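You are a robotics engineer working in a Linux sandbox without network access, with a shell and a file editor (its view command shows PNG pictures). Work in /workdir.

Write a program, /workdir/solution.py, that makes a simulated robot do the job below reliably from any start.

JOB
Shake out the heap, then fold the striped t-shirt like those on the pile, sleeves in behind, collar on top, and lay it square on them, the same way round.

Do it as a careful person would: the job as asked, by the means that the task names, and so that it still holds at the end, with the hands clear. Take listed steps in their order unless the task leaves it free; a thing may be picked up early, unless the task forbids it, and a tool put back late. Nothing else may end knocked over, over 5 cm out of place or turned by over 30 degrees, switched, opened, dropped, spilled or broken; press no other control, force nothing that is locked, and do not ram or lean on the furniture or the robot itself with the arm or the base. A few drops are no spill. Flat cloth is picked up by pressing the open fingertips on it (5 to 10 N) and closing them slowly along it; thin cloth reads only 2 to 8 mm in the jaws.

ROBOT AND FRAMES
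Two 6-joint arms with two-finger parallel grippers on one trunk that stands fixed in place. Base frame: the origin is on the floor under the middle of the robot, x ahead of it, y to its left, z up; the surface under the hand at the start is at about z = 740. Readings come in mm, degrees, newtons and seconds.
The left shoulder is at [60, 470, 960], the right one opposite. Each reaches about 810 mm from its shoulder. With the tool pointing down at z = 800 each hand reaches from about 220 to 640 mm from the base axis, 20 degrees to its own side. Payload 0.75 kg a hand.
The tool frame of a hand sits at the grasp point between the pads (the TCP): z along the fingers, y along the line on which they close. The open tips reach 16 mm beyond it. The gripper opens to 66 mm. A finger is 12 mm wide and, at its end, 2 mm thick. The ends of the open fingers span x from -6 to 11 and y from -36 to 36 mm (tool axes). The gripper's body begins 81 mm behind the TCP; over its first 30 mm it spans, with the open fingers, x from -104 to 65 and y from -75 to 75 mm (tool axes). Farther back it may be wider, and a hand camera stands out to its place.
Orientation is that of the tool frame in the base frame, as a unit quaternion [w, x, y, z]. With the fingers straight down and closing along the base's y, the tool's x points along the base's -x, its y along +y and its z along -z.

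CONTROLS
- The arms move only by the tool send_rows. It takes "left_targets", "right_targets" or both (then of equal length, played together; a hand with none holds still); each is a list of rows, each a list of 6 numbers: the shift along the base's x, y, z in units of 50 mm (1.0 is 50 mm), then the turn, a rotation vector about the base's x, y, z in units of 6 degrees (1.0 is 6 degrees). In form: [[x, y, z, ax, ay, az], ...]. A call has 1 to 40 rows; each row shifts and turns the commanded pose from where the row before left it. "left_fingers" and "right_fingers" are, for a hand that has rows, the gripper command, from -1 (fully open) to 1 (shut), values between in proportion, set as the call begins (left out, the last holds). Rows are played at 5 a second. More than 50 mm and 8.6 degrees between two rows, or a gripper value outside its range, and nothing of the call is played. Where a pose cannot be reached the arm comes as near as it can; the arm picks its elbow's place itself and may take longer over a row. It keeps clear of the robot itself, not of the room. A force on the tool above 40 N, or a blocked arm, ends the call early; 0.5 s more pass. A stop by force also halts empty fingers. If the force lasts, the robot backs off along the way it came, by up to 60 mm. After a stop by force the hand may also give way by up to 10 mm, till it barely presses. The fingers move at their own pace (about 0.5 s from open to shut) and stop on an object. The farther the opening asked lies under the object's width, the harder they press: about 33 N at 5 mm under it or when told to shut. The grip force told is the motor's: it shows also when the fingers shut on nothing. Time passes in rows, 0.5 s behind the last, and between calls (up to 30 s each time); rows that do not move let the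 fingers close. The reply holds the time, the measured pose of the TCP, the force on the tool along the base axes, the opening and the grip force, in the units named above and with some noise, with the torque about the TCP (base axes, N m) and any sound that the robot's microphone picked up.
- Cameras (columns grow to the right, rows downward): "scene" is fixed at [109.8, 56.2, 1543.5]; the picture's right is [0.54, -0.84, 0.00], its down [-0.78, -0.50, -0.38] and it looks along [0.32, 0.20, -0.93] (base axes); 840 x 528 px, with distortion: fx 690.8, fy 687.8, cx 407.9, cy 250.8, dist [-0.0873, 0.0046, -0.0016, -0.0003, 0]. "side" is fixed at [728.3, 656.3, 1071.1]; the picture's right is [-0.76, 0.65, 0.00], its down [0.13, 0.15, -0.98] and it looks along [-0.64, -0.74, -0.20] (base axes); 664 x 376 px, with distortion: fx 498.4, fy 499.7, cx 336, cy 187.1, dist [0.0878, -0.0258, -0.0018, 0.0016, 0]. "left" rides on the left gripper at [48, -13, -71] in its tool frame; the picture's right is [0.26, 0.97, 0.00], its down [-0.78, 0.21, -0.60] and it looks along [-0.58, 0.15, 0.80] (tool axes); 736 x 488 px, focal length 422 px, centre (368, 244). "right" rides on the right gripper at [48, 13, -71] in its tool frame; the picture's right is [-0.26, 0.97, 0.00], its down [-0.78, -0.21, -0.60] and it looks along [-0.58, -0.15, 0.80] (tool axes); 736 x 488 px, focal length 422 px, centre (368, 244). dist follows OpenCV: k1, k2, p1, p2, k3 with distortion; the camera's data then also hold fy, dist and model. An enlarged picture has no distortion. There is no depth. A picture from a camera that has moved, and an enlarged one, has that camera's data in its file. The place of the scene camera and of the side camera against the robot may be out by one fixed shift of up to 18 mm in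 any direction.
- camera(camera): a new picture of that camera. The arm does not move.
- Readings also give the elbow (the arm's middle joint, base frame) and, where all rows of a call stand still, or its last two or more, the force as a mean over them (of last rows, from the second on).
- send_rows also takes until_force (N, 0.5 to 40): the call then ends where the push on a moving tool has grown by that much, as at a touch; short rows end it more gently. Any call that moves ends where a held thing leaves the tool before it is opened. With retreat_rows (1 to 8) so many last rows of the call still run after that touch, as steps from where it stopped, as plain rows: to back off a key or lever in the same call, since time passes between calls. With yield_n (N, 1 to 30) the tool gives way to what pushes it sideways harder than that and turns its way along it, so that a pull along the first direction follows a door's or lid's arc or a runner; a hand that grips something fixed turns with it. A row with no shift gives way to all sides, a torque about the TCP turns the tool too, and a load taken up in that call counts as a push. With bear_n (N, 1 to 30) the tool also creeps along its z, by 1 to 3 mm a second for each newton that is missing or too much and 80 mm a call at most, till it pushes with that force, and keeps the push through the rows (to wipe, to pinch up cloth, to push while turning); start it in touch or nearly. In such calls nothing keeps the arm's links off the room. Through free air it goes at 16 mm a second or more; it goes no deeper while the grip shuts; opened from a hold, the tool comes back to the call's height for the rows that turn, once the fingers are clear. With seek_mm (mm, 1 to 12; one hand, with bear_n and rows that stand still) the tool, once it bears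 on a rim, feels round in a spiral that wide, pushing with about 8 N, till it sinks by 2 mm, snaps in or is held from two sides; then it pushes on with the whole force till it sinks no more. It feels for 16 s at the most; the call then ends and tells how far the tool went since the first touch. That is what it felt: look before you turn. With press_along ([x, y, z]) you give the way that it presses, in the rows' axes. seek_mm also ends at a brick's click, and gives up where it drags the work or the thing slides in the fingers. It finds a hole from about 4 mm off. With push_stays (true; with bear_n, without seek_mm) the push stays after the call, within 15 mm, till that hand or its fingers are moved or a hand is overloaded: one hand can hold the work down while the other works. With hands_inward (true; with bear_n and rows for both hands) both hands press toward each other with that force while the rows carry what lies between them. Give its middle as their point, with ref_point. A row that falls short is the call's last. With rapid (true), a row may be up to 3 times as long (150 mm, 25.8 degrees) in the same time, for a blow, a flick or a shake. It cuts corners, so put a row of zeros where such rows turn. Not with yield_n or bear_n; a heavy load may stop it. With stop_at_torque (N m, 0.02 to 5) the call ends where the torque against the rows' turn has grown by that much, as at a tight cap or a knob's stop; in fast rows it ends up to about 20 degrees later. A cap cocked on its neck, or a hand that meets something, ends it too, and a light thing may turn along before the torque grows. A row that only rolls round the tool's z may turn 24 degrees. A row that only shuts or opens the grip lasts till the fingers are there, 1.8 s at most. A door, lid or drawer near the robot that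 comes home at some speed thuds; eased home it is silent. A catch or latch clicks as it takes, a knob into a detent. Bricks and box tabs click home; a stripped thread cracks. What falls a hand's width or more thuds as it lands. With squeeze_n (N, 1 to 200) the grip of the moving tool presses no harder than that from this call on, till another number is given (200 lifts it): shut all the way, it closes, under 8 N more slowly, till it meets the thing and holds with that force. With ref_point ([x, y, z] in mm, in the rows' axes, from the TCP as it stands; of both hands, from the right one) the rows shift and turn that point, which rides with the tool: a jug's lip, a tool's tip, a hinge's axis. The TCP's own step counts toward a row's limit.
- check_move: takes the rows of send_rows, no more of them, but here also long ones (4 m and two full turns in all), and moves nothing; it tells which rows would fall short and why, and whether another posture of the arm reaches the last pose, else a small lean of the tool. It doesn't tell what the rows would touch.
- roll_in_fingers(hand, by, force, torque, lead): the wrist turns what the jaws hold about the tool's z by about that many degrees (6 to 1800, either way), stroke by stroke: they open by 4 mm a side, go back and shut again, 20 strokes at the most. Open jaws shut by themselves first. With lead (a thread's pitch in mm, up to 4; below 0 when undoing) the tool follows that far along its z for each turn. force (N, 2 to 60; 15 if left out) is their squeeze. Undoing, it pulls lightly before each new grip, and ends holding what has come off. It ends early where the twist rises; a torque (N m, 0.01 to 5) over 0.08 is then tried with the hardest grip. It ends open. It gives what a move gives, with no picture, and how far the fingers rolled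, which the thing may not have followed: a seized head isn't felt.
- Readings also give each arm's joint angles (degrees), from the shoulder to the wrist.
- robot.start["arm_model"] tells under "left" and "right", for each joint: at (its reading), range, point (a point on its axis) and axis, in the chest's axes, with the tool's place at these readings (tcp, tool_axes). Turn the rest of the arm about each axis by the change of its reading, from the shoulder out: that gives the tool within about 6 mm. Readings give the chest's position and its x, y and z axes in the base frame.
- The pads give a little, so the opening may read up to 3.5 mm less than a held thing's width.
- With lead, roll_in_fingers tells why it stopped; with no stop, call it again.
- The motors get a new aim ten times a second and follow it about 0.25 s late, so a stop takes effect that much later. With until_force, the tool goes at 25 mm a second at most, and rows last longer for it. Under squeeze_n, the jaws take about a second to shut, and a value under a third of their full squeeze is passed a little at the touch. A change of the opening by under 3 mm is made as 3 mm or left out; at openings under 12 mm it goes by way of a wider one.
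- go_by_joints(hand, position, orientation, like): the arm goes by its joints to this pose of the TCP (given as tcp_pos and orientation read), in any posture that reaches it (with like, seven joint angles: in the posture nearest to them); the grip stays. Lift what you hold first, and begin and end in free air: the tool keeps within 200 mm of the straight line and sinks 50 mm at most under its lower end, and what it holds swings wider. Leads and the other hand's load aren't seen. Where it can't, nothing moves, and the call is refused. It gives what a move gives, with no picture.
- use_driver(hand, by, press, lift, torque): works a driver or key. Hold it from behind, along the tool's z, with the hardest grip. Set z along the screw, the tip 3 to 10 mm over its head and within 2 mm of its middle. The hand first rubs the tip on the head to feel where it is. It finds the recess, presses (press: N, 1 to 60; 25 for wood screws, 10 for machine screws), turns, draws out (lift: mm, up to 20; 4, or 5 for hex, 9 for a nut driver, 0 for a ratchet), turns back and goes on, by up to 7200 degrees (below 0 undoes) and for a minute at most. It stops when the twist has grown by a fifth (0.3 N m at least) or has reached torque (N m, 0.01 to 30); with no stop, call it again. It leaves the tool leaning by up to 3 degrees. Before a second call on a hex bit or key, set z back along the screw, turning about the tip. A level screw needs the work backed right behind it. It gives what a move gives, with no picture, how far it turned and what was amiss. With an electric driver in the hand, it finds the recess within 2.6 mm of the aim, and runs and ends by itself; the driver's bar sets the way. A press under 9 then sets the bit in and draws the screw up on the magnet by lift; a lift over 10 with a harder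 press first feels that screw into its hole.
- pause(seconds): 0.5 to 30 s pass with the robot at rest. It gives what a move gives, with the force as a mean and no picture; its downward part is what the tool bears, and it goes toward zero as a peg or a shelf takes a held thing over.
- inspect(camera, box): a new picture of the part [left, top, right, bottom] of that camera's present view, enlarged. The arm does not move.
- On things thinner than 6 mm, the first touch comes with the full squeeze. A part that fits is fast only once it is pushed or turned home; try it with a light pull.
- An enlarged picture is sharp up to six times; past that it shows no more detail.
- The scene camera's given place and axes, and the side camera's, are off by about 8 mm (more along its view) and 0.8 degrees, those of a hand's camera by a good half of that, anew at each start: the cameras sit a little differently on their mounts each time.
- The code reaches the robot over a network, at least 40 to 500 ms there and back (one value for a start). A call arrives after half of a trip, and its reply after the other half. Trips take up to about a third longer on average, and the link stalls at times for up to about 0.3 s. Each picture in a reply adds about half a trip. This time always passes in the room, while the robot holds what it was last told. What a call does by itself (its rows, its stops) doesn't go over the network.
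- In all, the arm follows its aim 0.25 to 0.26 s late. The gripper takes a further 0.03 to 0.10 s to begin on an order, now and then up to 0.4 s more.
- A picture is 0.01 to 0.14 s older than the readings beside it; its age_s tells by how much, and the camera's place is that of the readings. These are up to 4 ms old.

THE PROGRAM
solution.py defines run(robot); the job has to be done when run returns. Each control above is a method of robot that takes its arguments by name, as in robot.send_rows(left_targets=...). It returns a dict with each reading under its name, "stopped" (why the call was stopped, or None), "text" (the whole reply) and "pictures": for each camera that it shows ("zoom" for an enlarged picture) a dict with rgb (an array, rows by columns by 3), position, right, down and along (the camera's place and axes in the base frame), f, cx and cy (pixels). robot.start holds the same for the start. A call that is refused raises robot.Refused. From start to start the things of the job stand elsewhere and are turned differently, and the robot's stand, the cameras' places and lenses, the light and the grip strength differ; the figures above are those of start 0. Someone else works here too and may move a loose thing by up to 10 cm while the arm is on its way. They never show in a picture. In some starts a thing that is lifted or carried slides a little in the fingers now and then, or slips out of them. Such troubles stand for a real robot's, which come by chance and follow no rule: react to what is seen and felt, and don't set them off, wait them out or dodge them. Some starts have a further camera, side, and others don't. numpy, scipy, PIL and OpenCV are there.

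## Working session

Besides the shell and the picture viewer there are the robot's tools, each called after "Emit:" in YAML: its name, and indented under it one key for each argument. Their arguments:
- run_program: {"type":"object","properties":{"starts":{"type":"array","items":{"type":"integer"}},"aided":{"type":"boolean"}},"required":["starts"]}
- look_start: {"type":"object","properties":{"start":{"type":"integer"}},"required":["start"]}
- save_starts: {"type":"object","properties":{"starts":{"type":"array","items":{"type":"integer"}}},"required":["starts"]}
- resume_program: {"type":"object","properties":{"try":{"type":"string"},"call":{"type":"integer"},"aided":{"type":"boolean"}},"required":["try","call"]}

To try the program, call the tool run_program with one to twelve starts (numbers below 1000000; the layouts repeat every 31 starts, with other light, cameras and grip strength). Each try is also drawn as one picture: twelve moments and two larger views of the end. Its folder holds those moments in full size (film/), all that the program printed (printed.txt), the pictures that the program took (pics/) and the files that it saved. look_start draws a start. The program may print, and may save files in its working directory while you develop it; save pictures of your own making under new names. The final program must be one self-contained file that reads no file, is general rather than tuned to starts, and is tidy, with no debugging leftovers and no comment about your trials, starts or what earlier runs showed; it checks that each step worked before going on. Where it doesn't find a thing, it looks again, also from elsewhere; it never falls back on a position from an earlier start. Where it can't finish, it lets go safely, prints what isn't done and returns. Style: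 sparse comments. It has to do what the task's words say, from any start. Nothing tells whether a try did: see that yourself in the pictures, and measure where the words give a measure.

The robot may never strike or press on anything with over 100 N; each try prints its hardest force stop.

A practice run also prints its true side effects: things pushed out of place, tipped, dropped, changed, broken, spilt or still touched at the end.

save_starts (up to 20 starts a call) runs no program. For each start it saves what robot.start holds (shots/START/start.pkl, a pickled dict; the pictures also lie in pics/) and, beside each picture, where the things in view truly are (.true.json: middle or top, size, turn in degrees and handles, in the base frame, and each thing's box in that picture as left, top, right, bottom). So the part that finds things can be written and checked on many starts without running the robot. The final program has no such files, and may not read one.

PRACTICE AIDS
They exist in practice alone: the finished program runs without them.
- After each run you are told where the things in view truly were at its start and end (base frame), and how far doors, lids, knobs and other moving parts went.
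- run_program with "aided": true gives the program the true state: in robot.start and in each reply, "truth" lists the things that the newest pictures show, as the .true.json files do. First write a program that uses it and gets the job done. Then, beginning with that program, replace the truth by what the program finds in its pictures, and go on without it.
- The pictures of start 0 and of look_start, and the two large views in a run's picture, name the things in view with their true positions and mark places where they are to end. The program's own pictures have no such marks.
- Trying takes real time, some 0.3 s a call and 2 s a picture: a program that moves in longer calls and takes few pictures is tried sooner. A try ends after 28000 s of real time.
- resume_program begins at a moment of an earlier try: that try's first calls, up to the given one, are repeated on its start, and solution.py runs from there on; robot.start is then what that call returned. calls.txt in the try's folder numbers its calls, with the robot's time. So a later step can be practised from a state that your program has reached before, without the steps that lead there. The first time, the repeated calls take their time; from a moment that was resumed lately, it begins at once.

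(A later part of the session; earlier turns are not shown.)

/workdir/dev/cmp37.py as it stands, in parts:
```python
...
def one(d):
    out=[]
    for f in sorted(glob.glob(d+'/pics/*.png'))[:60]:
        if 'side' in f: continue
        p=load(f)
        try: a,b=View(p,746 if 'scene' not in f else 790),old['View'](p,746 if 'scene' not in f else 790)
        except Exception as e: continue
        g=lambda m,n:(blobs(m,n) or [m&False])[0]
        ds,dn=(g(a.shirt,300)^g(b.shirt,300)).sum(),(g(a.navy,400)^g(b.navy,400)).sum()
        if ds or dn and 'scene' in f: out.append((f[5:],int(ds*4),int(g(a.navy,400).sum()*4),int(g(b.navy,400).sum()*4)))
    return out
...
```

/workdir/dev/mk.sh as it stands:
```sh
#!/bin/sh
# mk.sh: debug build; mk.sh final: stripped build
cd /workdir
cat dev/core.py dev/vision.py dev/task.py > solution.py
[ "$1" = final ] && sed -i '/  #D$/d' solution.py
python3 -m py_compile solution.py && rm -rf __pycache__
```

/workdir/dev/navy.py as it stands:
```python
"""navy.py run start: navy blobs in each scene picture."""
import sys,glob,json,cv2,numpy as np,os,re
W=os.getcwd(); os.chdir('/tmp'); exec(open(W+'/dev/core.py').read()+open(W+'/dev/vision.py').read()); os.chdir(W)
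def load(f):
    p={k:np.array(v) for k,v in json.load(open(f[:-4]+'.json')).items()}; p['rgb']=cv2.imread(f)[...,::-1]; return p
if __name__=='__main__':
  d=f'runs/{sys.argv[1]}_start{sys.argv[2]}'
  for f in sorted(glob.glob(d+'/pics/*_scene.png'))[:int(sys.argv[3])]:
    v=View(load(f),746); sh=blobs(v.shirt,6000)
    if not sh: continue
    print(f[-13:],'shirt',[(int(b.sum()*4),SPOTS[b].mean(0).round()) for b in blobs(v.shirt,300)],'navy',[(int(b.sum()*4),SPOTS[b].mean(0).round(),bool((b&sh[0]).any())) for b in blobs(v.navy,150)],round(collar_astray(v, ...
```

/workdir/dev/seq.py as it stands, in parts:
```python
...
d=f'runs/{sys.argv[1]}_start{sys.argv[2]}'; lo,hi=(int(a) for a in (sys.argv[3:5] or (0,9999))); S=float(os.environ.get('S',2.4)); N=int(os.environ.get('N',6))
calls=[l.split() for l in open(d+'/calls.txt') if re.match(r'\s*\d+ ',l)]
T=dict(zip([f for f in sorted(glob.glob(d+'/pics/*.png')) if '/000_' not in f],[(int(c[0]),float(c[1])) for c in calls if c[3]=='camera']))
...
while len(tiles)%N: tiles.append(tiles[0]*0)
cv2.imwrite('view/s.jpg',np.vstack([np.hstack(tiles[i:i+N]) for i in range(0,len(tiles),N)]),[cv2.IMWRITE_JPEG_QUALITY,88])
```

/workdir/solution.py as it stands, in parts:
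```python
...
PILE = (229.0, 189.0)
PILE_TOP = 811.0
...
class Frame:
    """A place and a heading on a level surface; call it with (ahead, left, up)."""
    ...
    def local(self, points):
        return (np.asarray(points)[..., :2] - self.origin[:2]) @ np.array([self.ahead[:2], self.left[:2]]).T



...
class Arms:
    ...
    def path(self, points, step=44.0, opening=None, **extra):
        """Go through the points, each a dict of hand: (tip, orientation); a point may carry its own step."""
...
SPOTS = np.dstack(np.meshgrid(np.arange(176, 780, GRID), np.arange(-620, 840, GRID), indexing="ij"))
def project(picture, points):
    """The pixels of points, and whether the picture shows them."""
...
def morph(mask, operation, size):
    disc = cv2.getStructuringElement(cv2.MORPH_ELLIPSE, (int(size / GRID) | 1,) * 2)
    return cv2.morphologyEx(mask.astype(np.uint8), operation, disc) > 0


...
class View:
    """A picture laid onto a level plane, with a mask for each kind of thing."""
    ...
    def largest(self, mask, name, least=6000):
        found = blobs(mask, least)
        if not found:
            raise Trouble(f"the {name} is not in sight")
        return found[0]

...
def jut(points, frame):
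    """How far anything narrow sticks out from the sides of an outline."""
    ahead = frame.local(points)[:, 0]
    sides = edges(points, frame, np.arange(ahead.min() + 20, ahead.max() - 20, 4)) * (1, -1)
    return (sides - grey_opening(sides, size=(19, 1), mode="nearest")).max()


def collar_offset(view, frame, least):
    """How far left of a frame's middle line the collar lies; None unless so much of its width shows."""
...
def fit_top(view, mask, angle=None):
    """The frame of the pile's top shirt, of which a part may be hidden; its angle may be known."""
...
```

View /workdir/view/m.jpg

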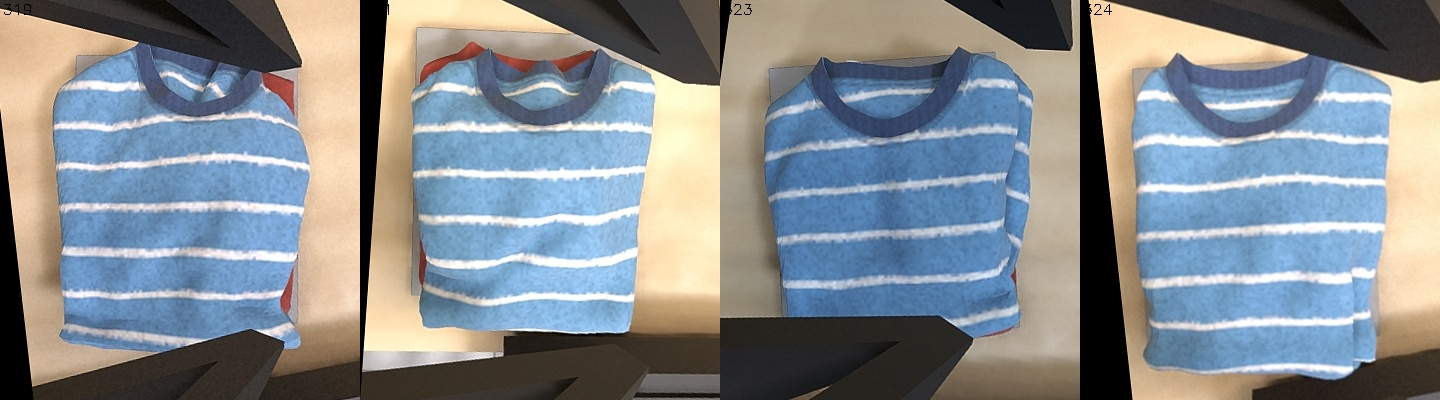

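Emit:
run_program:
  starts: [321,325,326,327,328,329,330,331,332,333,334,335]
  aided: false

```text
start 321: the program ran to its end; ended at 276 s after 130 calls; force stops 2, the hardest at 40 N; side effects: none; picture: runs/039_start321/film.png
truly, at the start (base frame, mm): striped t-shirt middle [429.0, 143.0, 772.0], its own corners (two of the hem, then the upper outer ends) [[355.0, 171.0, 741.0], [425.0, 149.0, 741.0], [435.0, 33.0, 741.0], [410.0, 236.0, 741.0]], the middle of its top edge [497.0, 89.0, 745.0], 21% lying open; yo-yo middle [240.0, -170.0, 755.0], turned 90.0 degrees; folded red t-shirt middle [325.0, 598.0, 801.0], turned -94.0 degrees; green shorts middle [423.0, -269.0, 768.0], its own corners (two of the hem, then the upper outer ends) [[377.0, -252.0, 741.0], [404.0, -361.0, 741.0], [454.0, -322.0, 743.0], [471.0, -285.0, 741.0]], the middle of its top edge [543.0, -280.0, 756.0], 25% lying open; folded grey t-shirt middle [328.0, 590.0, 780.0], turned -94.0 degrees; folded yellow t-shirt middle [327.0, 598.0, 759.0], turned -95.0 degrees; t-shirt board middle [328.0, 597.0, 744.0], turned -95.0 degrees
truly, at the end (base frame, mm): striped t-shirt middle [330.0, 584.0, 830.0], its own corners (two of the hem, then the upper outer ends) [[397.0, 596.0, 825.0], [409.0, 526.0, 824.0], [373.0, 591.0, 820.0], [364.0, 583.0, 831.0]], the middle of its top edge [430.0, 584.0, 818.0], 25% lying open; folded red t-shirt middle [343.0, 589.0, 801.0], turned -92.0 degrees; folded grey t-shirt middle [352.0, 586.0, 780.0], turned -90.0 degrees; folded yellow t-shirt middle [349.0, 590.0, 759.0], turned -91.0 degrees; t-shirt board middle [351.0, 586.0, 744.0], turned -90.0 degrees; green shorts middle [423.0, -269.0, 768.0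], its own corners (two of the hem, then the upper outer ends) [[377.0, -252.0, 741.0], [404.0, -361.0, 741.0], [454.0, -322.0, 743.0], [471.0, -285.0, 741.0]], the middle of its top edge [543.0, -280.0, 756.0], 25% lying open
put_pile_back: a move was cut short (stopped in row 11 (left hand): the force on the tool passed its limit at 40 N (the readings are from after the stop); the commanded pose is now the measured one)
put_pile_back: a move was cut short (stopped in row 11 (left hand): the force on the tool passed its limit at 40 N (the readings are from after the stop); the commanded pose is now the measured one)

start 325: the program ran to its end; ended at 248 s after 111 calls; force stops 1, the hardest at 40 N; side effects: none; picture: runs/039_start325/film.png
truly, at the start (base frame, mm): striped t-shirt middle [468.0, 139.0, 772.0], its own corners (two of the hem, then the upper outer ends) [[390.0, 155.0, 741.0], [463.0, 144.0, 741.0], [491.0, 31.0, 741.0], [434.0, 228.0, 741.0]], the middle of its top edge [544.0, 96.0, 745.0], 21% lying open; folded red t-shirt middle [388.0, 566.0, 801.0], turned -107.0 degrees; yo-yo middle [240.0, -170.0, 755.0], turned 90.0 degrees; folded grey t-shirt middle [390.0, 557.0, 780.0], turned -106.0 degrees; folded yellow t-shirt middle [391.0, 565.0, 759.0], turned -108.0 degrees; t-shirt board middle [391.0, 564.0, 744.0], turned -107.0 degrees; green shorts middle [423.0, -269.0, 768.0], its own corners (two of the hem, then the upper outer ends) [[377.0, -252.0, 741.0], [404.0, -361.0, 741.0], [454.0, -322.0, 743.0], [471.0, -285.0, 741.0]], the middle of its top edge [543.0, -280.0, 756.0], 25% lying open; whistle middle [213.0, -291.0, 749.0], turned -98.0 degrees
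truly, at the end (base frame, mm): striped t-shirt middle [377.0, 569.0, 831.0], its own corners (two of the hem, then the upper outer ends) [[451.0, 583.0, 835.0], [425.0, 512.0, 838.0], [418.0, 546.0, 829.0], [404.0, 588.0, 826.0]], the middle of its top edge [491.0, 556.0, 813.0], 26% lying open; folded red t-shirt middle [389.0, 565.0, 801.0], turned -95.0 degrees; folded grey t-shirt middle [395.0, 560.0, 780.0], turned -94.0 degrees; t-shirt board middle [397.0, 566.0, 744.0], turned -93.0 degrees; green shorts middle [423.0, -269.0, 768.0], its own corners (two of the hem, then the upper outer ends) [[377.0, -252.0, 741.0], [404.0, -361.0, 741.0], [454.0, -322.0, 743.0], [471.0, -285.0, 741.0]], the middle of its top edge [543.0, -280.0, 756.0], 25% lying open
put_pile_back: a move was cut short (stopped in row 16 (left hand): the force on the tool passed its limit at 40 N (the readings are from after the stop); the commanded pose is now the measured one)

start 326: the program ran to its end; ended at 236 s after 91 calls; force stops 0; side effects: none; picture: runs/039_start326/film.png
truly, at the start (base frame, mm): striped t-shirt middle [444.0, 115.0, 772.0], its own corners (two of the hem, then the upper outer ends) [[366.0, 102.0, 741.0], [437.0, 118.0, 741.0], [503.0, 21.0, 741.0], [382.0, 186.0, 741.0]], the middle of its top edge [530.0, 100.0, 745.0], 21% lying open; folded red t-shirt middle [387.0, 540.0, 801.0], turned -90.0 degrees; folded grey t-shirt middle [393.0, 536.0, 780.0], turned -89.0 degrees; folded yellow t-shirt middle [389.0, 541.0, 759.0], turned -91.0 degrees; t-shirt board middle [390.0, 540.0, 744.0], turned -90.0 degrees; yo-yo middle [240.0, -220.0, 755.0], turned 90.0 degrees; green shorts middle [423.0, -319.0, 768.0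], its own corners (two of the hem, then the upper outer ends) [[377.0, -302.0, 741.0], [404.0, -411.0, 741.0], [454.0, -372.0, 743.0], [471.0, -335.0, 741.0]], the middle of its top edge [543.0, -330.0, 756.0], 25% lying open; whistle middle [213.0, -341.0, 749.0], turned -98.0 degrees
truly, at the end (base frame, mm): striped t-shirt middle [378.0, 556.0, 828.0], its own corners (two of the hem, then the upper outer ends) [[452.0, 570.0, 827.0], [465.0, 505.0, 815.0], [456.0, 505.0, 823.0], [420.0, 580.0, 841.0]], the middle of its top edge [487.0, 540.0, 813.0], 28% lying open; folded red t-shirt middle [387.0, 550.0, 801.0], turned -93.0 degrees; folded grey t-shirt middle [395.0, 547.0, 780.0], turned -92.0 degrees; folded yellow t-shirt middle [394.0, 553.0, 759.0], turned -93.0 degrees; t-shirt board middle [394.0, 549.0, 744.0], turned -92.0 degrees; green shorts middle [423.0, -319.0, 768.0], its own corners (two of the hem, then the upper outer ends) [[377.0, -302.0, 741.0], [404.0, -411.0, 741.0], [454.0, -372.0, 743.0], [471.0, -335.0, 741.0]], the middle of its top edge [543.0, -330.0, 756.0], 25% lying open; whistle middle [213.0, -341.0, 749.0], turned -98.0 degrees

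start 327: the program ran to its end; ended at 229 s after 98 calls; force stops 0; side effects: none; picture: runs/039_start327/film.png
truly, at the start (base frame, mm): striped t-shirt middle [416.0, -12.0, 772.0], its own corners (two of the hem, then the upper outer ends) [[337.0, -6.0, 741.0], [410.0, -7.0, 741.0], [452.0, -117.0, 741.0], [373.0, 72.0, 741.0]], the middle of its top edge [496.0, -46.0, 745.0], 21% lying open; folded red t-shirt middle [383.0, 444.0, 801.0], turned -62.0 degrees; folded grey t-shirt middle [388.0, 437.0, 780.0], turned -61.0 degrees; folded yellow t-shirt middle [386.0, 446.0, 759.0], turned -62.0 degrees; yo-yo middle [240.0, -320.0, 755.0], turned 90.0 degrees; t-shirt board middle [387.0, 445.0, 744.0], turned -62.0 degrees; green shorts middle [423.0, -419.0, 768.0], its own corners (two of the hem, then the upper outer ends) [[378.0, -402.0, 741.0], [404.0, -511.0, 741.0], [454.0, -472.0, 743.0], [471.0, -435.0, 741.0]], the middle of its top edge [543.0, -429.0, 756.0], 25% lying open; whistle middle [213.0, -441.0, 749.0], turned -98.0 degrees
truly, at the end (base frame, mm): striped t-shirt middle [377.0, 443.0, 831.0], its own corners (two of the hem, then the upper outer ends) [[448.0, 487.0, 835.0], [462.0, 419.0, 823.0], [408.0, 444.0, 830.0], [394.0, 456.0, 819.0]], the middle of its top edge [473.0, 491.0, 813.0], 25% lying open; folded red t-shirt middle [387.0, 453.0, 801.0], turned -63.0 degrees; folded grey t-shirt middle [393.0, 448.0, 780.0], turned -61.0 degrees; folded yellow t-shirt middle [390.0, 456.0, 759.0], turned -63.0 degrees; t-shirt board middle [394.0, 451.0, 744.0], turned -61.0 degrees; green shorts middle [423.0, -419.0, 768.0], its own corners (two of the hem, then the upper outer ends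) [[378.0, -402.0, 741.0], [404.0, -511.0, 741.0], [454.0, -472.0, 743.0], [471.0, -435.0, 741.0]], the middle of its top edge [543.0, -429.0, 756.0], 25% lying open; whistle middle [213.0, -441.0, 749.0], turned -98.0 degrees; yo-yo middle [240.0, -320.0, 755.0], turned 90.0 degrees

start 328: the program ran to its end; ended at 222 s after 101 calls; force stops 0; side effects: none; picture: runs/039_start328/film.png
truly, at the start (base frame, mm): striped t-shirt middle [482.0, 136.0, 772.0], its own corners (two of the hem, then the upper outer ends) [[404.0, 121.0, 741.0], [475.0, 138.0, 741.0], [543.0, 44.0, 741.0], [418.0, 205.0, 741.0]], the middle of its top edge [568.0, 124.0, 745.0], 21% lying open; folded red t-shirt middle [386.0, 500.0, 801.0], turned -106.0 degrees; folded grey t-shirt middle [388.0, 491.0, 780.0], turned -105.0 degrees; folded yellow t-shirt middle [389.0, 499.0, 759.0], turned -107.0 degrees; t-shirt board middle [389.0, 498.0, 744.0], turned -106.0 degrees; yo-yo middle [240.0, -270.0, 755.0], turned 90.0 degrees; green shorts middle [423.0, -369.0, 768.0], its own corners (two of the hem, then the upper outer ends) [[377.0, -352.0, 741.0], [404.0, -461.0, 741.0], [454.0, -422.0, 743.0], [471.0, -385.0, 741.0]], the middle of its top edge [543.0, -380.0, 756.0], 25% lying open; whistle middle [213.0, -391.0, 749.0], turned -98.0 degrees
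truly, at the end (base frame, mm): striped t-shirt middle [375.0, 524.0, 829.0], its own corners (two of the hem, then the upper outer ends) [[494.0, 534.0, 819.0], [434.0, 458.0, 817.0], [387.0, 491.0, 832.0], [385.0, 513.0, 838.0]], the middle of its top edge [480.0, 511.0, 814.0], 26% lying open; folded red t-shirt middle [387.0, 515.0, 801.0], turned -103.0 degrees; folded grey t-shirt middle [393.0, 505.0, 780.0], turned -102.0 degrees; folded yellow t-shirt middle [394.0, 516.0, 759.0], turned -104.0 degrees; t-shirt board middle [396.0, 514.0, 744.0], turned -102.0 degrees; green shorts middle [423.0, -369.0, 768.0], its own corners (two of the hem, then the upper outer ends) [[377.0, -352.0, 741.0], [404.0, -461.0, 741.0], [454.0, -422.0, 743.0], [471.0, -385.0, 741.0]], the middle of its top edge [543.0, -380.0, 756.0], 25% lying open; whistle middle [213.0, -391.0, 749.0], turned -98.0 degrees

start 329: the program ran to its end; ended at 303 s after 129 calls; force stops 0; side effects: none; picture: runs/039_start329/film.png
truly, at the start (base frame, mm): striped t-shirt middle [460.0, 116.0, 772.0], its own corners (two of the hem, then the upper outer ends) [[389.0, 80.0, 741.0], [452.0, 116.0, 741.0], [545.0, 45.0, 741.0], [379.0, 164.0, 741.0]], the middle of its top edge [546.0, 129.0, 745.0], 21% lying open; folded red t-shirt middle [335.0, 478.0, 801.0], turned -102.0 degrees; folded grey t-shirt middle [337.0, 467.0, 780.0], turned -102.0 degrees; folded yellow t-shirt middle [338.0, 478.0, 759.0], turned -103.0 degrees; yo-yo middle [240.0, -270.0, 755.0], turned 90.0 degrees; t-shirt board middle [338.0, 477.0, 744.0], turned -102.0 degrees; green shorts middle [423.0, -369.0, 768.0], its own corners (two of the hem, then the upper outer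 ends) [[377.0, -352.0, 741.0], [404.0, -461.0, 741.0], [454.0, -422.0, 743.0], [471.0, -385.0, 741.0]], the middle of its top edge [543.0, -380.0, 756.0], 25% lying open
truly, at the end (base frame, mm): striped t-shirt middle [334.0, 493.0, 828.0], its own corners (two of the hem, then the upper outer ends) [[431.0, 487.0, 819.0], [402.0, 382.0, 819.0], [375.0, 465.0, 834.0], [373.0, 504.0, 828.0]], the middle of its top edge [438.0, 484.0, 822.0], 27% lying open; folded red t-shirt middle [332.0, 491.0, 801.0], turned -104.0 degrees; folded grey t-shirt middle [338.0, 482.0, 780.0], turned -102.0 degrees; folded yellow t-shirt middle [338.0, 493.0, 759.0], turned -103.0 degrees; t-shirt board middle [339.0, 491.0, 744.0], turned -103.0 degrees; green shorts middle [423.0, -369.0, 768.0], its own corners (two of the hem, then the upper outer ends) [[377.0, -352.0, 741.0], [404.0, -461.0, 741.0], [454.0, -422.0, 743.0], [471.0, -385.0, 741.0]], the middle of its top edge [543.0, -380.0, 756.0], 25% lying open; whistle middle [213.0, -391.0, 749.0], turned -98.0 degrees

start 330: the program ran to its end; ended at 220 s after 96 calls; force stops 0; side effects: none; picture: runs/039_start330/film.png
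truly, at the start (base frame, mm): striped t-shirt middle [371.0, 9.0, 772.0], its own corners (two of the hem, then the upper outer ends) [[292.0, 14.0, 741.0], [365.0, 13.0, 741.0], [408.0, -95.0, 741.0], [326.0, 92.0, 741.0]], the middle of its top edge [452.0, -24.0, 745.0], 20% lying open; folded red t-shirt middle [396.0, 426.0, 801.0], turned -99.0 degrees; folded grey t-shirt middle [398.0, 414.0, 780.0], turned -99.0 degrees; folded yellow t-shirt middle [398.0, 425.0, 759.0], turned -100.0 degrees; t-shirt board middle [399.0, 424.0, 744.0], turned -99.0 degrees; yo-yo middle [240.0, -320.0, 755.0], turned 90.0 degrees; green shorts middle [423.0, -419.0, 768.0], its own corners (two of the hem, then the upper outer ends) [[378.0, -402.0, 741.0], [404.0, -511.0, 741.0], [454.0, -472.0, 743.0], [471.0, -435.0, 741.0]], the middle of its top edge [543.0, -429.0, 756.0], 25% lying open; whistle middle [213.0, -441.0, 749.0], turned -98.0 degrees
truly, at the end (base frame, mm): striped t-shirt middle [367.0, 418.0, 824.0], its own corners (two of the hem, then the upper outer ends) [[383.0, 429.0, 814.0], [376.0, 403.0, 814.0], [429.0, 388.0, 814.0], [440.0, 417.0, 812.0]], the middle of its top edge [509.0, 388.0, 813.0], 32% lying open; folded red t-shirt middle [406.0, 412.0, 801.0], turned -99.0 degrees; folded grey t-shirt middle [410.0, 403.0, 780.0], turned -98.0 degrees; green shorts middle [423.0, -419.0, 768.0], its own corners (two of the hem, then the upper outer ends) [[378.0, -402.0, 741.0], [404.0, -511.0, 741.0], [454.0, -472.0, 743.0], [471.0, -435.0, 741.0]], the middle of its top edge [543.0, -429.0, 756.0], 25% lying open; folded yellow t-shirt middle [410.0, 414.0, 759.0], turned -100.0 degrees; t-shirt board middle [412.0, 416.0, 744.0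], turned -98.0 degrees; whistle middle [213.0, -441.0, 749.0], turned -98.0 degrees; yo-yo middle [240.0, -320.0, 755.0], turned 90.0 degrees
Not done: the shirt is on the pile, but not seen to lie neat and square on it.

start 331: the program ran to its end; ended at 211 s after 93 calls; force stops 0; side effects: none; picture: runs/039_start331/film.png
truly, at the start (base frame, mm): striped t-shirt middle [421.0, -4.0, 772.0], its own corners (two of the hem, then the upper outer ends) [[343.0, -18.0, 741.0], [414.0, -2.0, 741.0], [481.0, -97.0, 741.0], [358.0, 66.0, 741.0]], the middle of its top edge [507.0, -17.0, 745.0], 21% lying open; folded red t-shirt middle [380.0, 468.0, 801.0], turned -120.0 degrees; folded grey t-shirt middle [379.0, 466.0, 780.0], turned -120.0 degrees; folded yellow t-shirt middle [382.0, 467.0, 759.0], turned -121.0 degrees; yo-yo middle [240.0, -320.0, 755.0], turned 90.0 degrees; t-shirt board middle [382.0, 465.0, 744.0], turned -120.0 degrees
truly, at the end (base frame, mm): striped t-shirt middle [385.0, 481.0, 829.0], its own corners (two of the hem, then the upper outer ends) [[474.0, 466.0, 817.0], [435.0, 435.0, 827.0], [408.0, 450.0, 827.0], [409.0, 462.0, 838.0]], the middle of its top edge [478.0, 433.0, 813.0], 27% lying open; folded red t-shirt middle [390.0, 475.0, 801.0], turned -114.0 degrees; folded grey t-shirt middle [392.0, 473.0, 780.0], turned -113.0 degrees; folded yellow t-shirt middle [395.0, 476.0, 759.0], turned -115.0 degrees; t-shirt board middle [397.0, 476.0, 744.0], turned -114.0 degrees; green shorts middle [423.0, -419.0, 768.0], its own corners (two of the hem, then the upper outer ends) [[377.0, -402.0, 741.0], [404.0, -511.0, 741.0], [454.0, -472.0, 743.0], [471.0, -435.0, 741.0]], the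 middle of its top edge [543.0, -430.0, 756.0], 25% lying open; yo-yo middle [240.0, -320.0, 755.0], turned 90.0 degrees

start 332: the program ran to its end; ended at 242 s after 96 calls; force stops 1, the hardest at 40 N; side effects: none; picture: runs/039_start332/film.png
truly, at the start (base frame, mm): striped t-shirt middle [437.0, 51.0, 772.0], its own corners (two of the hem, then the upper outer ends) [[361.0, 74.0, 741.0], [432.0, 56.0, 741.0], [449.0, -59.0, 741.0], [412.0, 142.0, 741.0]], the middle of its top edge [508.0, 0.0, 745.0], 21% lying open; yo-yo middle [240.0, -320.0, 755.0], turned 90.0 degrees; folded red t-shirt middle [334.0, 426.0, 801.0], turned -64.0 degrees; folded grey t-shirt middle [339.0, 419.0, 780.0], turned -63.0 degrees; folded yellow t-shirt middle [336.0, 427.0, 759.0], turned -65.0 degrees; green shorts middle [423.0, -419.0, 768.0], its own corners (two of the hem, then the upper outer ends) [[377.0, -402.0, 741.0], [404.0, -511.0, 741.0], [454.0, -472.0, 743.0], [471.0, -435.0, 741.0]], the middle of its top edge [543.0, -430.0, 756.0], 25% lying open; t-shirt board middle [337.0, 427.0, 744.0], turned -64.0 degrees; whistle middle [213.0, -441.0, 749.0], turned -98.0 degrees
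truly, at the end (base frame, mm): striped t-shirt middle [308.0, 423.0, 831.0], its own corners (two of the hem, then the upper outer ends) [[351.0, 470.0, 824.0], [366.0, 406.0, 816.0], [350.0, 414.0, 839.0], [330.0, 448.0, 835.0]], the middle of its top edge [420.0, 461.0, 820.0], 26% lying open; folded red t-shirt middle [321.0, 425.0, 801.0], turned -64.0 degrees; folded grey t-shirt middle [326.0, 419.0, 780.0], turned -63.0 degrees; folded yellow t-shirt middle [324.0, 428.0, 759.0], turned -64.0 degrees; green shorts middle [423.0, -419.0, 768.0], its own corners (two of the hem, then the upper outer ends) [[377.0, -402.0, 741.0], [404.0, -511.0, 741.0], [454.0, -472.0, 743.0], [471.0, -435.0, 741.0]], the middle of its top edge [543.0, -430.0, 756.0], 25% lying open; t-shirt board middle [325.0, 429.0, 744.0], turned -63.0 degrees; whistle middle [213.0, -441.0, 749.0], turned -98.0 degrees; yo-yo middle [240.0, -320.0, 755.0], turned 90.0 degrees

start 333: the program ran to its end; ended at 286 s after 152 calls; force stops 3, the hardest at 40 N; side effects: none; picture: runs/039_start333/film.png
truly, at the start (base frame, mm): striped t-shirt middle [480.0, 105.0, 772.0], its own corners (two of the hem, then the upper outer ends) [[402.0, 92.0, 741.0], [473.0, 108.0, 741.0], [539.0, 11.0, 741.0], [418.0, 176.0, 741.0]], the middle of its top edge [566.0, 90.0, 745.0], 21% lying open; folded red t-shirt middle [366.0, 518.0, 801.0], turned -118.0 degrees; folded grey t-shirt middle [366.0, 516.0, 780.0], turned -117.0 degrees; yo-yo middle [240.0, -220.0, 755.0], turned 90.0 degrees; folded yellow t-shirt middle [369.0, 517.0, 759.0], turned -119.0 degrees; t-shirt board middle [369.0, 515.0, 744.0], turned -118.0 degrees; green shorts middle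 [423.0, -319.0, 768.0], its own corners (two of the hem, then the upper outer ends) [[377.0, -302.0, 741.0], [404.0, -411.0, 741.0], [454.0, -372.0, 743.0], [471.0, -335.0, 741.0]], the middle of its top edge [543.0, -330.0, 756.0], 25% lying open; whistle middle [213.0, -341.0, 749.0], turned -98.0 degrees
truly, at the end (base frame, mm): striped t-shirt middle [351.0, 503.0, 822.0], its own corners (two of the hem, then the upper outer ends) [[384.0, 501.0, 819.0], [342.0, 424.0, 824.0], [406.0, 462.0, 829.0], [383.0, 460.0, 812.0]], the middle of its top edge [487.0, 436.0, 827.0], 31% lying open; folded red t-shirt middle [389.0, 484.0, 801.0], turned -119.0 degrees; folded grey t-shirt middle [390.0, 486.0, 780.0], turned -119.0 degrees; folded yellow t-shirt middle [393.0, 487.0, 759.0], turned -120.0 degrees; t-shirt board middle [394.0, 486.0, 744.0], turned -119.0 degrees; green shorts middle [423.0, -319.0, 768.0], its own corners (two of the hem, then the upper outer ends) [[377.0, -302.0, 741.0], [404.0, -411.0, 741.0], [454.0, -372.0, 743.0], [471.0, -335.0, 741.0]], the middle of its top edge [543.0, -330.0, 756.0], 25% lying open; whistle middle [213.0, -341.0, 749.0], turned -98.0 degrees
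fetch_pile: a move was cut short (stopped in row 17 (left hand): the force on the tool passed its limit at 40 N (the readings are from after the stop); the commanded pose is now the measured one)
fetch_pile: a move was cut short (stopped in row 9 (left hand): the force on the tool passed its limit at 40 N (the readings are from after the stop); the commanded pose is now the measured one)
fetch_pile: a move was cut short (stopped in row 17 (left hand): the force on the tool passed its limit at 40 N (the readings are from after the stop); the commanded pose is now the measured one)
Not done: the shirt is on the pile, but not seen to lie neat and square on it.

start 334: the program ran to its end; ended at 206 s after 100 calls; force stops 0; side effects: none; picture: runs/039_start334/film.png
truly, at the start (base frame, mm): striped t-shirt middle [503.0, -156.0, 772.0], its own corners (two of the hem, then the upper outer ends) [[424.0, -161.0, 741.0], [496.0, -152.0, 741.0], [553.0, -254.0, 741.0], [447.0, -79.0, 741.0]], the middle of its top edge [587.0, -177.0, 745.0], 21% lying open; folded red t-shirt middle [351.0, 278.0, 801.0], turned -90.0 degrees; folded grey t-shirt middle [357.0, 274.0, 780.0], turned -90.0 degrees; folded yellow t-shirt middle [354.0, 278.0, 759.0], turned -91.0 degrees; t-shirt board middle [355.0, 277.0, 744.0], turned -90.0 degrees; yo-yo middle [290.0, -470.0, 755.0], turned 90.0 degrees; green shorts middle [473.0, -569.0, 768.0], its own corners (two of the hem, then the upper outer ends) [[427.0, -552.0, 741.0], [454.0, -661.0, 741.0], [504.0, -622.0, 743.0], [521.0, -585.0, 741.0]], the middle of its top edge [593.0, -580.0, 756.0], 25% lying open
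truly, at the end (base frame, mm): striped t-shirt middle [337.0, 274.0, 827.0], its own corners (two of the hem, then the upper outer ends) [[430.0, 301.0, 827.0], [407.0, 208.0, 834.0], [377.0, 213.0, 824.0], [357.0, 295.0, 835.0]], the middle of its top edge [448.0, 273.0, 824.0], 26% lying open; yo-yo middle [290.0, -470.0, 755.0], turned 90.0 degrees; green shorts middle [473.0, -569.0, 768.0], its own corners (two of the hem, then the upper outer ends) [[427.0, -552.0, 741.0], [454.0, -661.0, 741.0], [504.0, -622.0, 743.0], [521.0, -585.0, 741.0]], the middle of its top edge [593.0, -580.0, 756.0], 25% lying open; folded red t-shirt middle [343.0, 275.0, 801.0], turned -88.0 degrees; folded grey t-shirt middle [352.0, 272.0, 780.0], turned -87.0 degrees; folded yellow t-shirt middle [348.0, 274.0, 759.0], turned -89.0 degrees; t-shirt board middle [349.0, 274.0, 744.0], turned -88.0 degrees

start 335: the program ran to its end; ended at 188 s after 81 calls; force stops 0; side effects: none; picture: runs/039_start335/film.png
truly, at the start (base frame, mm): striped t-shirt middle [442.0, -118.0, 772.0], its own corners (two of the hem, then the upper outer ends) [[364.0, -133.0, 741.0], [435.0, -115.0, 741.0], [504.0, -209.0, 741.0], [377.0, -49.0, 741.0]], the middle of its top edge [528.0, -130.0, 745.0], 21% lying open; folded red t-shirt middle [385.0, 354.0, 801.0], turned -89.0 degrees; yo-yo middle [240.0, -420.0, 755.0], turned 90.0 degrees; folded grey t-shirt middle [391.0, 350.0, 780.0], turned -89.0 degrees; folded yellow t-shirt middle [387.0, 354.0, 759.0], turned -90.0 degrees; t-shirt board middle [388.0, 353.0, 744.0], turned -89.0 degrees; green shorts middle [423.0, -519.0, 768.0], its own corners (two of the hem, then the upper outer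 ends) [[378.0, -502.0, 741.0], [404.0, -611.0, 741.0], [454.0, -572.0, 743.0], [471.0, -535.0, 741.0]], the middle of its top edge [543.0, -529.0, 756.0], 25% lying open
truly, at the end (base frame, mm): striped t-shirt middle [361.0, 349.0, 830.0], its own corners (two of the hem, then the upper outer ends) [[427.0, 353.0, 820.0], [431.0, 309.0, 814.0], [398.0, 374.0, 829.0], [409.0, 373.0, 838.0]], the middle of its top edge [478.0, 354.0, 821.0], 25% lying open; green shorts middle [423.0, -519.0, 768.0], its own corners (two of the hem, then the upper outer ends) [[378.0, -502.0, 741.0], [404.0, -611.0, 741.0], [454.0, -572.0, 743.0], [471.0, -535.0, 741.0]], the middle of its top edge [543.0, -529.0, 756.0], 25% lying open; folded red t-shirt middle [376.0, 348.0, 801.0], turned -88.0 degrees; whistle middle [213.0, -541.0, 749.0], turned -98.0 degrees; yo-yo middle [240.0, -420.0, 755.0], turned 90.0 degrees; folded grey t-shirt middle [384.0, 348.0, 780.0], turned -87.0 degrees; folded yellow t-shirt middle [381.0, 351.0, 759.0], turned -89.0 degrees; t-shirt board middle [382.0, 351.0, 744.0], turned -87.0 degrees
```

```bash
cd /workdir; cp solution.py dev/solution_039.py; cp dev/task.py dev/task_039.py; python3 dev/topf.py 039; cp view/m.jpg view/t.jpg; python3 - <<'E'
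import sys; sys.path.insert(0,'dev')
from navy import *
rows=[]
for s in (330,333):
    d=f'runs/039_start{s}'
    calls=[l.split() for l in open(d+'/calls.txt') if re.match(r'\s*\d+ ',l)]
    T=dict(zip([f for f in sorted(glob.glob(d+'/pics/*.png')) if '/000_' not in f],[(int(c[0]),float(c[1])) for c in calls if c[3]=='camera']))
    print(s,[(t[0],f[-9:-4]) for f,t in T.items()])
    fs=[f for f in T if 'scene' in f]
    A,B=np.meshgrid(np.arange(700,140,-2.2),np.arange(380,-170,-2.2),indexing='ij'); t=[]
    last=None
    for f in fs:
        p=load(f); m=View(p,746).shirt
        if last is not None and (m^last).sum()<0.05*last.sum(): continue
        last=m; z=746 if SPOTS[m][:,1].mean()<130 else 826
        u,w,_=project(p,np.dstack([A,B,A*0+z])); im=cv2.remap(cv2.imread(f),u.astype('f4'),w.astype('f4'),cv2.INTER_AREA)
        cv2.putText(im,'%d: %d'%(s,T[f][0]),(2,14),0,.5,(255,255,255),1); t.append(im)
    t=t[2:9]
    while len(t)<7: t.append(t[0]*0)
    rows.append(np.hstack(t))
cv2.imwrite('view/s.jpg',np.vstack(rows))
E
```

```text
039_start321 1 angle -4 size [216. 186.] bare [0. 0.] [6. 0.] collar 9
039_start325 1 angle 0 size [232. 181.] bare [0. 0.] [0. 0.] collar -6
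039_start326 1 angle -2 size [225. 192.] bare [0. 0.] [0. 0.] collar -16
039_start327 1 angle -5 size [220. 185.] bare [0. 0.] [0. 0.] collar 3
039_start328 1 angle -2 size [209. 186.] bare [0. 0.] [0. 0.] collar 13
039_start329 1 angle -8 size [219. 205.] bare [0. 0.] [0. 0.] collar 24
039_start330 1 angle 3 size [261. 186.] bare [0. 0.] [0. 0.] collar -6
039_start331 1 angle -0 size [218. 200.] bare [0. 0.] [0. 0.] collar 2
039_start332 1 angle -0 size [224. 188.] bare [0. 0.] [0. 0.] collar -14
039_start333 1 angle 5 size [273. 192.] bare [0. 0.] [0. 0.] collar 0
039_start334 1 angle 0 size [214. 192.] bare [0. 0.] [0. 0.] collar -5
039_start335 1 angle 0 size [223. 181.] bare [0. 0.] [0. 0.] collar -1
330 [(4, 'scene'), (6, 'scene'), (8, '_left'), (9, 'right'), (19, 'scene'), (21, '_left'), (22, 'right'), (24, '_left'), (25, 'right'), (36, 'scene'), (43, 'scene'), (50, 'scene'), (52, 'scene'), (54, 'scene'), (56, '_left'), (63, 'scene'), (70, 'scene'), (72, 'scene'), (78, 'scene'), (83, '_left'), (95, '_left')]
333 [(4, 'scene'), (6, 'scene'), (8, '_left'), (9, 'right'), (17, '_left'), (18, 'right'), (28, 'scene'), (30, '_left'), (31, 'right'), (33, '_left'), (34, 'right'), (45, 'scene'), (52, 'scene'), (59, 'scene'), (61, 'scene'), (63, 'scene'), (65, '_left'), (72, 'scene'), (79, 'scene'), (91, 'scene'), (93, 'scene'), (105, 'scene'), (107, 'scene'), (119, 'scene'), (121, 'scene'), (123, 'scene'), (129, 'scene'), (133, 'scene'), (139, '_left'), (151, '_left')]
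```

View /workdir/view/t.jpg

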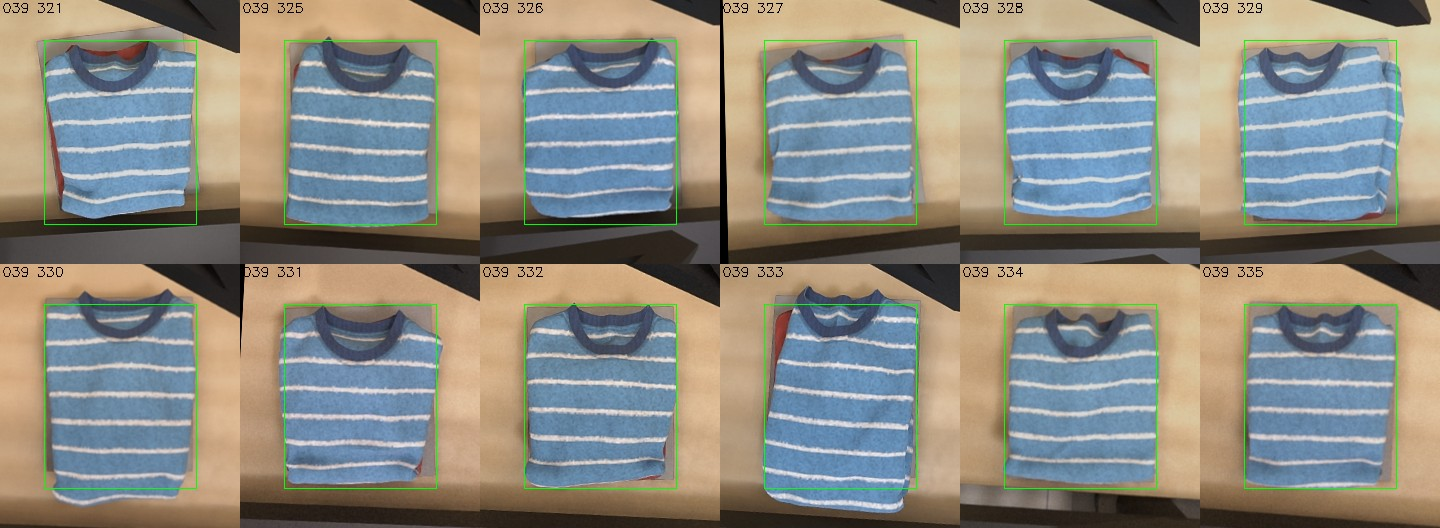

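View /workdir/view/s.jpg

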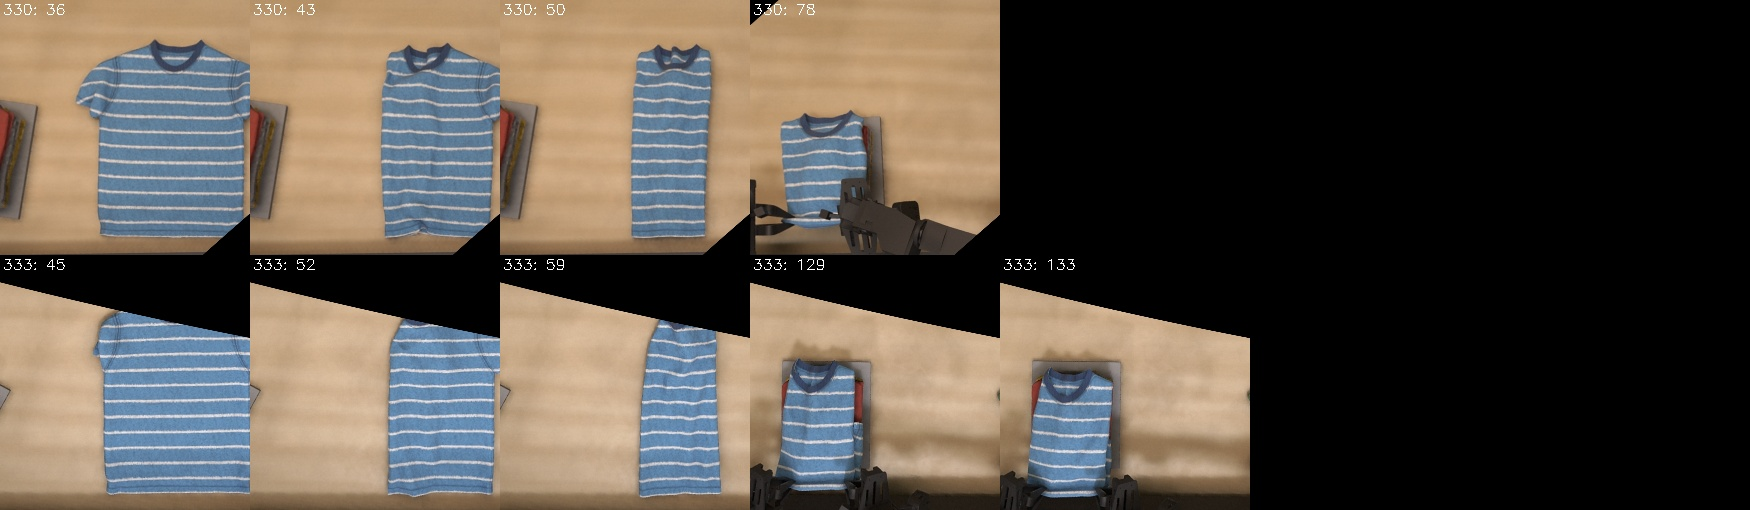

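```bash
cd /workdir; timeout 60 python3 - <<'E'
import sys; sys.path.insert(0,'dev')
from navy import *
for d in sorted(glob.glob('runs/03[89]_start*')):
    f=[f for f in sorted(glob.glob(d+'/pics/*_left.png')) if json.load(open(f[:-4]+'.json'))['position'][2]>1230 and '/000_' not in f][-1]
    view=View(load(f),PILE_TOP+12); m=view.largest(view.shirt,'s'); pile=fit_top(view,m)
    shirt,both=SPOTS[m],SPOTS[view.largest(morph(view.shirt|view.red,cv2.MORPH_CLOSE,14),'s')]
    (low,high),rim=(np.percentile(pile.local(p),[0.1,99.9],axis=0) for p in (shirt,both))
    collar=collar_offset(view,Frame(pile(*(low+high)/2),pile.angle),60)
    print(d[5:],'size',(high-low).round(),'min x',shirt[:,0].min(),'misfit %.0f'%max(abs(collar),*abs(high-low-PILE),*abs(rim-(low,high)).flat),'jut %.0f'%jut(shirt,pile))
E
grep -n "REFOLD\|NEAT" solution.py
```

```text
038_start305 size [218. 200.] min x 216.0 misfit 11 jut 10
038_start314 size [225. 194.] min x 210.0 misfit 5 jut 6
038_start315 size [232. 190.] min x 212.0 misfit 3 jut 10
038_start316 size [224. 189.] min x 210.0 misfit 11 jut 7
038_start317 size [220. 197.] min x 246.0 misfit 12 jut 8
038_start318 size [219. 182.] min x 220.0 misfit 10 jut 8
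038_start319 size [233. 188.] min x 192.0 misfit 15 jut 11
038_start320 size [226. 182.] min x 232.0 misfit 12 jut 5
038_start321 size [214. 183.] min x 216.0 misfit 17 jut 6
038_start322 size [216. 178.] min x 248.0 misfit 13 jut 9
038_start323 size [221. 204.] min x 176.0 misfit 15 jut 10
038_start324 size [248. 188.] min x 176.0 misfit 19 jut 7
039_start321 size [212. 188.] min x 216.0 misfit 17 jut 13
039_start325 size [229. 181.] min x 218.0 misfit 8 jut 4
039_start326 size [221. 191.] min x 176.0 misfit 16 jut 5
039_start327 size [215. 182.] min x 208.0 misfit 14 jut 7
039_start328 size [207. 185.] min x 232.0 misfit 22 jut 4
039_start329 size [216. 204.] min x 210.0 misfit 24 jut 6
039_start330 size [257. 184.] min x 236.0 misfit 28 jut 4
039_start331 size [216. 198.] min x 248.0 misfit 13 jut 12
039_start332 size [223. 186.] min x 238.0 misfit 12 jut 8
039_start333 size [265. 190.] min x 176.0 misfit 36 jut 3
039_start334 size [212. 187.] min x 228.0 misfit 17 jut 8
039_start335 size [222. 181.] min x 240.0 misfit 8 jut 4
369:NEAT, REFOLD, MOST_JUT = 25.0, 32.0, 15.0
977:        if job.stacked and (misfit is None or misfit < REFOLD or remaining < ROUNDS - 2):
981:    elif misfit is None or misfit > NEAT:
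```

```bash
cd /workdir; sed -i 's/^NEAT, REFOLD, MOST_JUT = 25.0, 32.0, 15.0/NEAT, MOST_JUT = 25.0, 15.0/; s/misfit < REFOLD or/misfit <= NEAT or/' dev/task.py; dev/mk.sh; timeout 50 python3 dev/fake2.py 4 26 2>&1 | cut -c1-110 | head -4; dev/mk.sh final; diff dev/solution_039.py solution.py; echo "leftovers:"; grep -nE "#D|REFOLD|truth|open\(|self\.plan|\.say\(| log\(" solution.py; (cd /tmp && python3 -B -c "import sys; sys.path.insert(0,'/workdir'); import solution; print(solution.run)"); tail -19 solution.py
```

```text
4 calls 96 t 243 (388,488 @-16.0) [(385,435 @-2.7), (350,211 @-4.1), (383,445 @-4.5), (382,489 @-21.4), (363,4
26 calls 89 t 209 (364,568 @16.0) [(372,510 @0.6), (342,224 @-5.1), (374,489 @-5.9), (369,565 @22.5)]
369c369
< NEAT, REFOLD, MOST_JUT = 25.0, 32.0, 15.0
---
> NEAT, MOST_JUT = 25.0, 15.0
977c977
<         if job.stacked and (misfit is None or misfit < REFOLD or remaining < ROUNDS - 2):
---
>         if job.stacked and (misfit is None or misfit <= NEAT or remaining < ROUNDS - 2):
leftovers:
<function run at 0x7fc9e0c6e3e0>
def run(robot):
    job, misfit = Job(robot), None
    job.park_by_joints()
    for remaining in reversed(range(ROUNDS)):
        with suppress(Trouble):
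            misfit = None
            job.fold_and_stack()
            misfit = job.attempt(job.misfit)
        if job.stacked and (misfit is None or misfit <= NEAT or remaining < ROUNDS - 2):
            break
    if not job.stacked:
        print("Not done: the shirt is not folded and on the pile.")
    elif misfit is None or misfit > NEAT:
        print("Not done: the shirt is on the pile, but not seen to lie neat and square on it.")
    try:
        if job.home:
            job.attempt(job.put_pile_back, tries=5)
    except Trouble as trouble:
        print(f"Not done: the pile is not back in its place, as {trouble}.")
```

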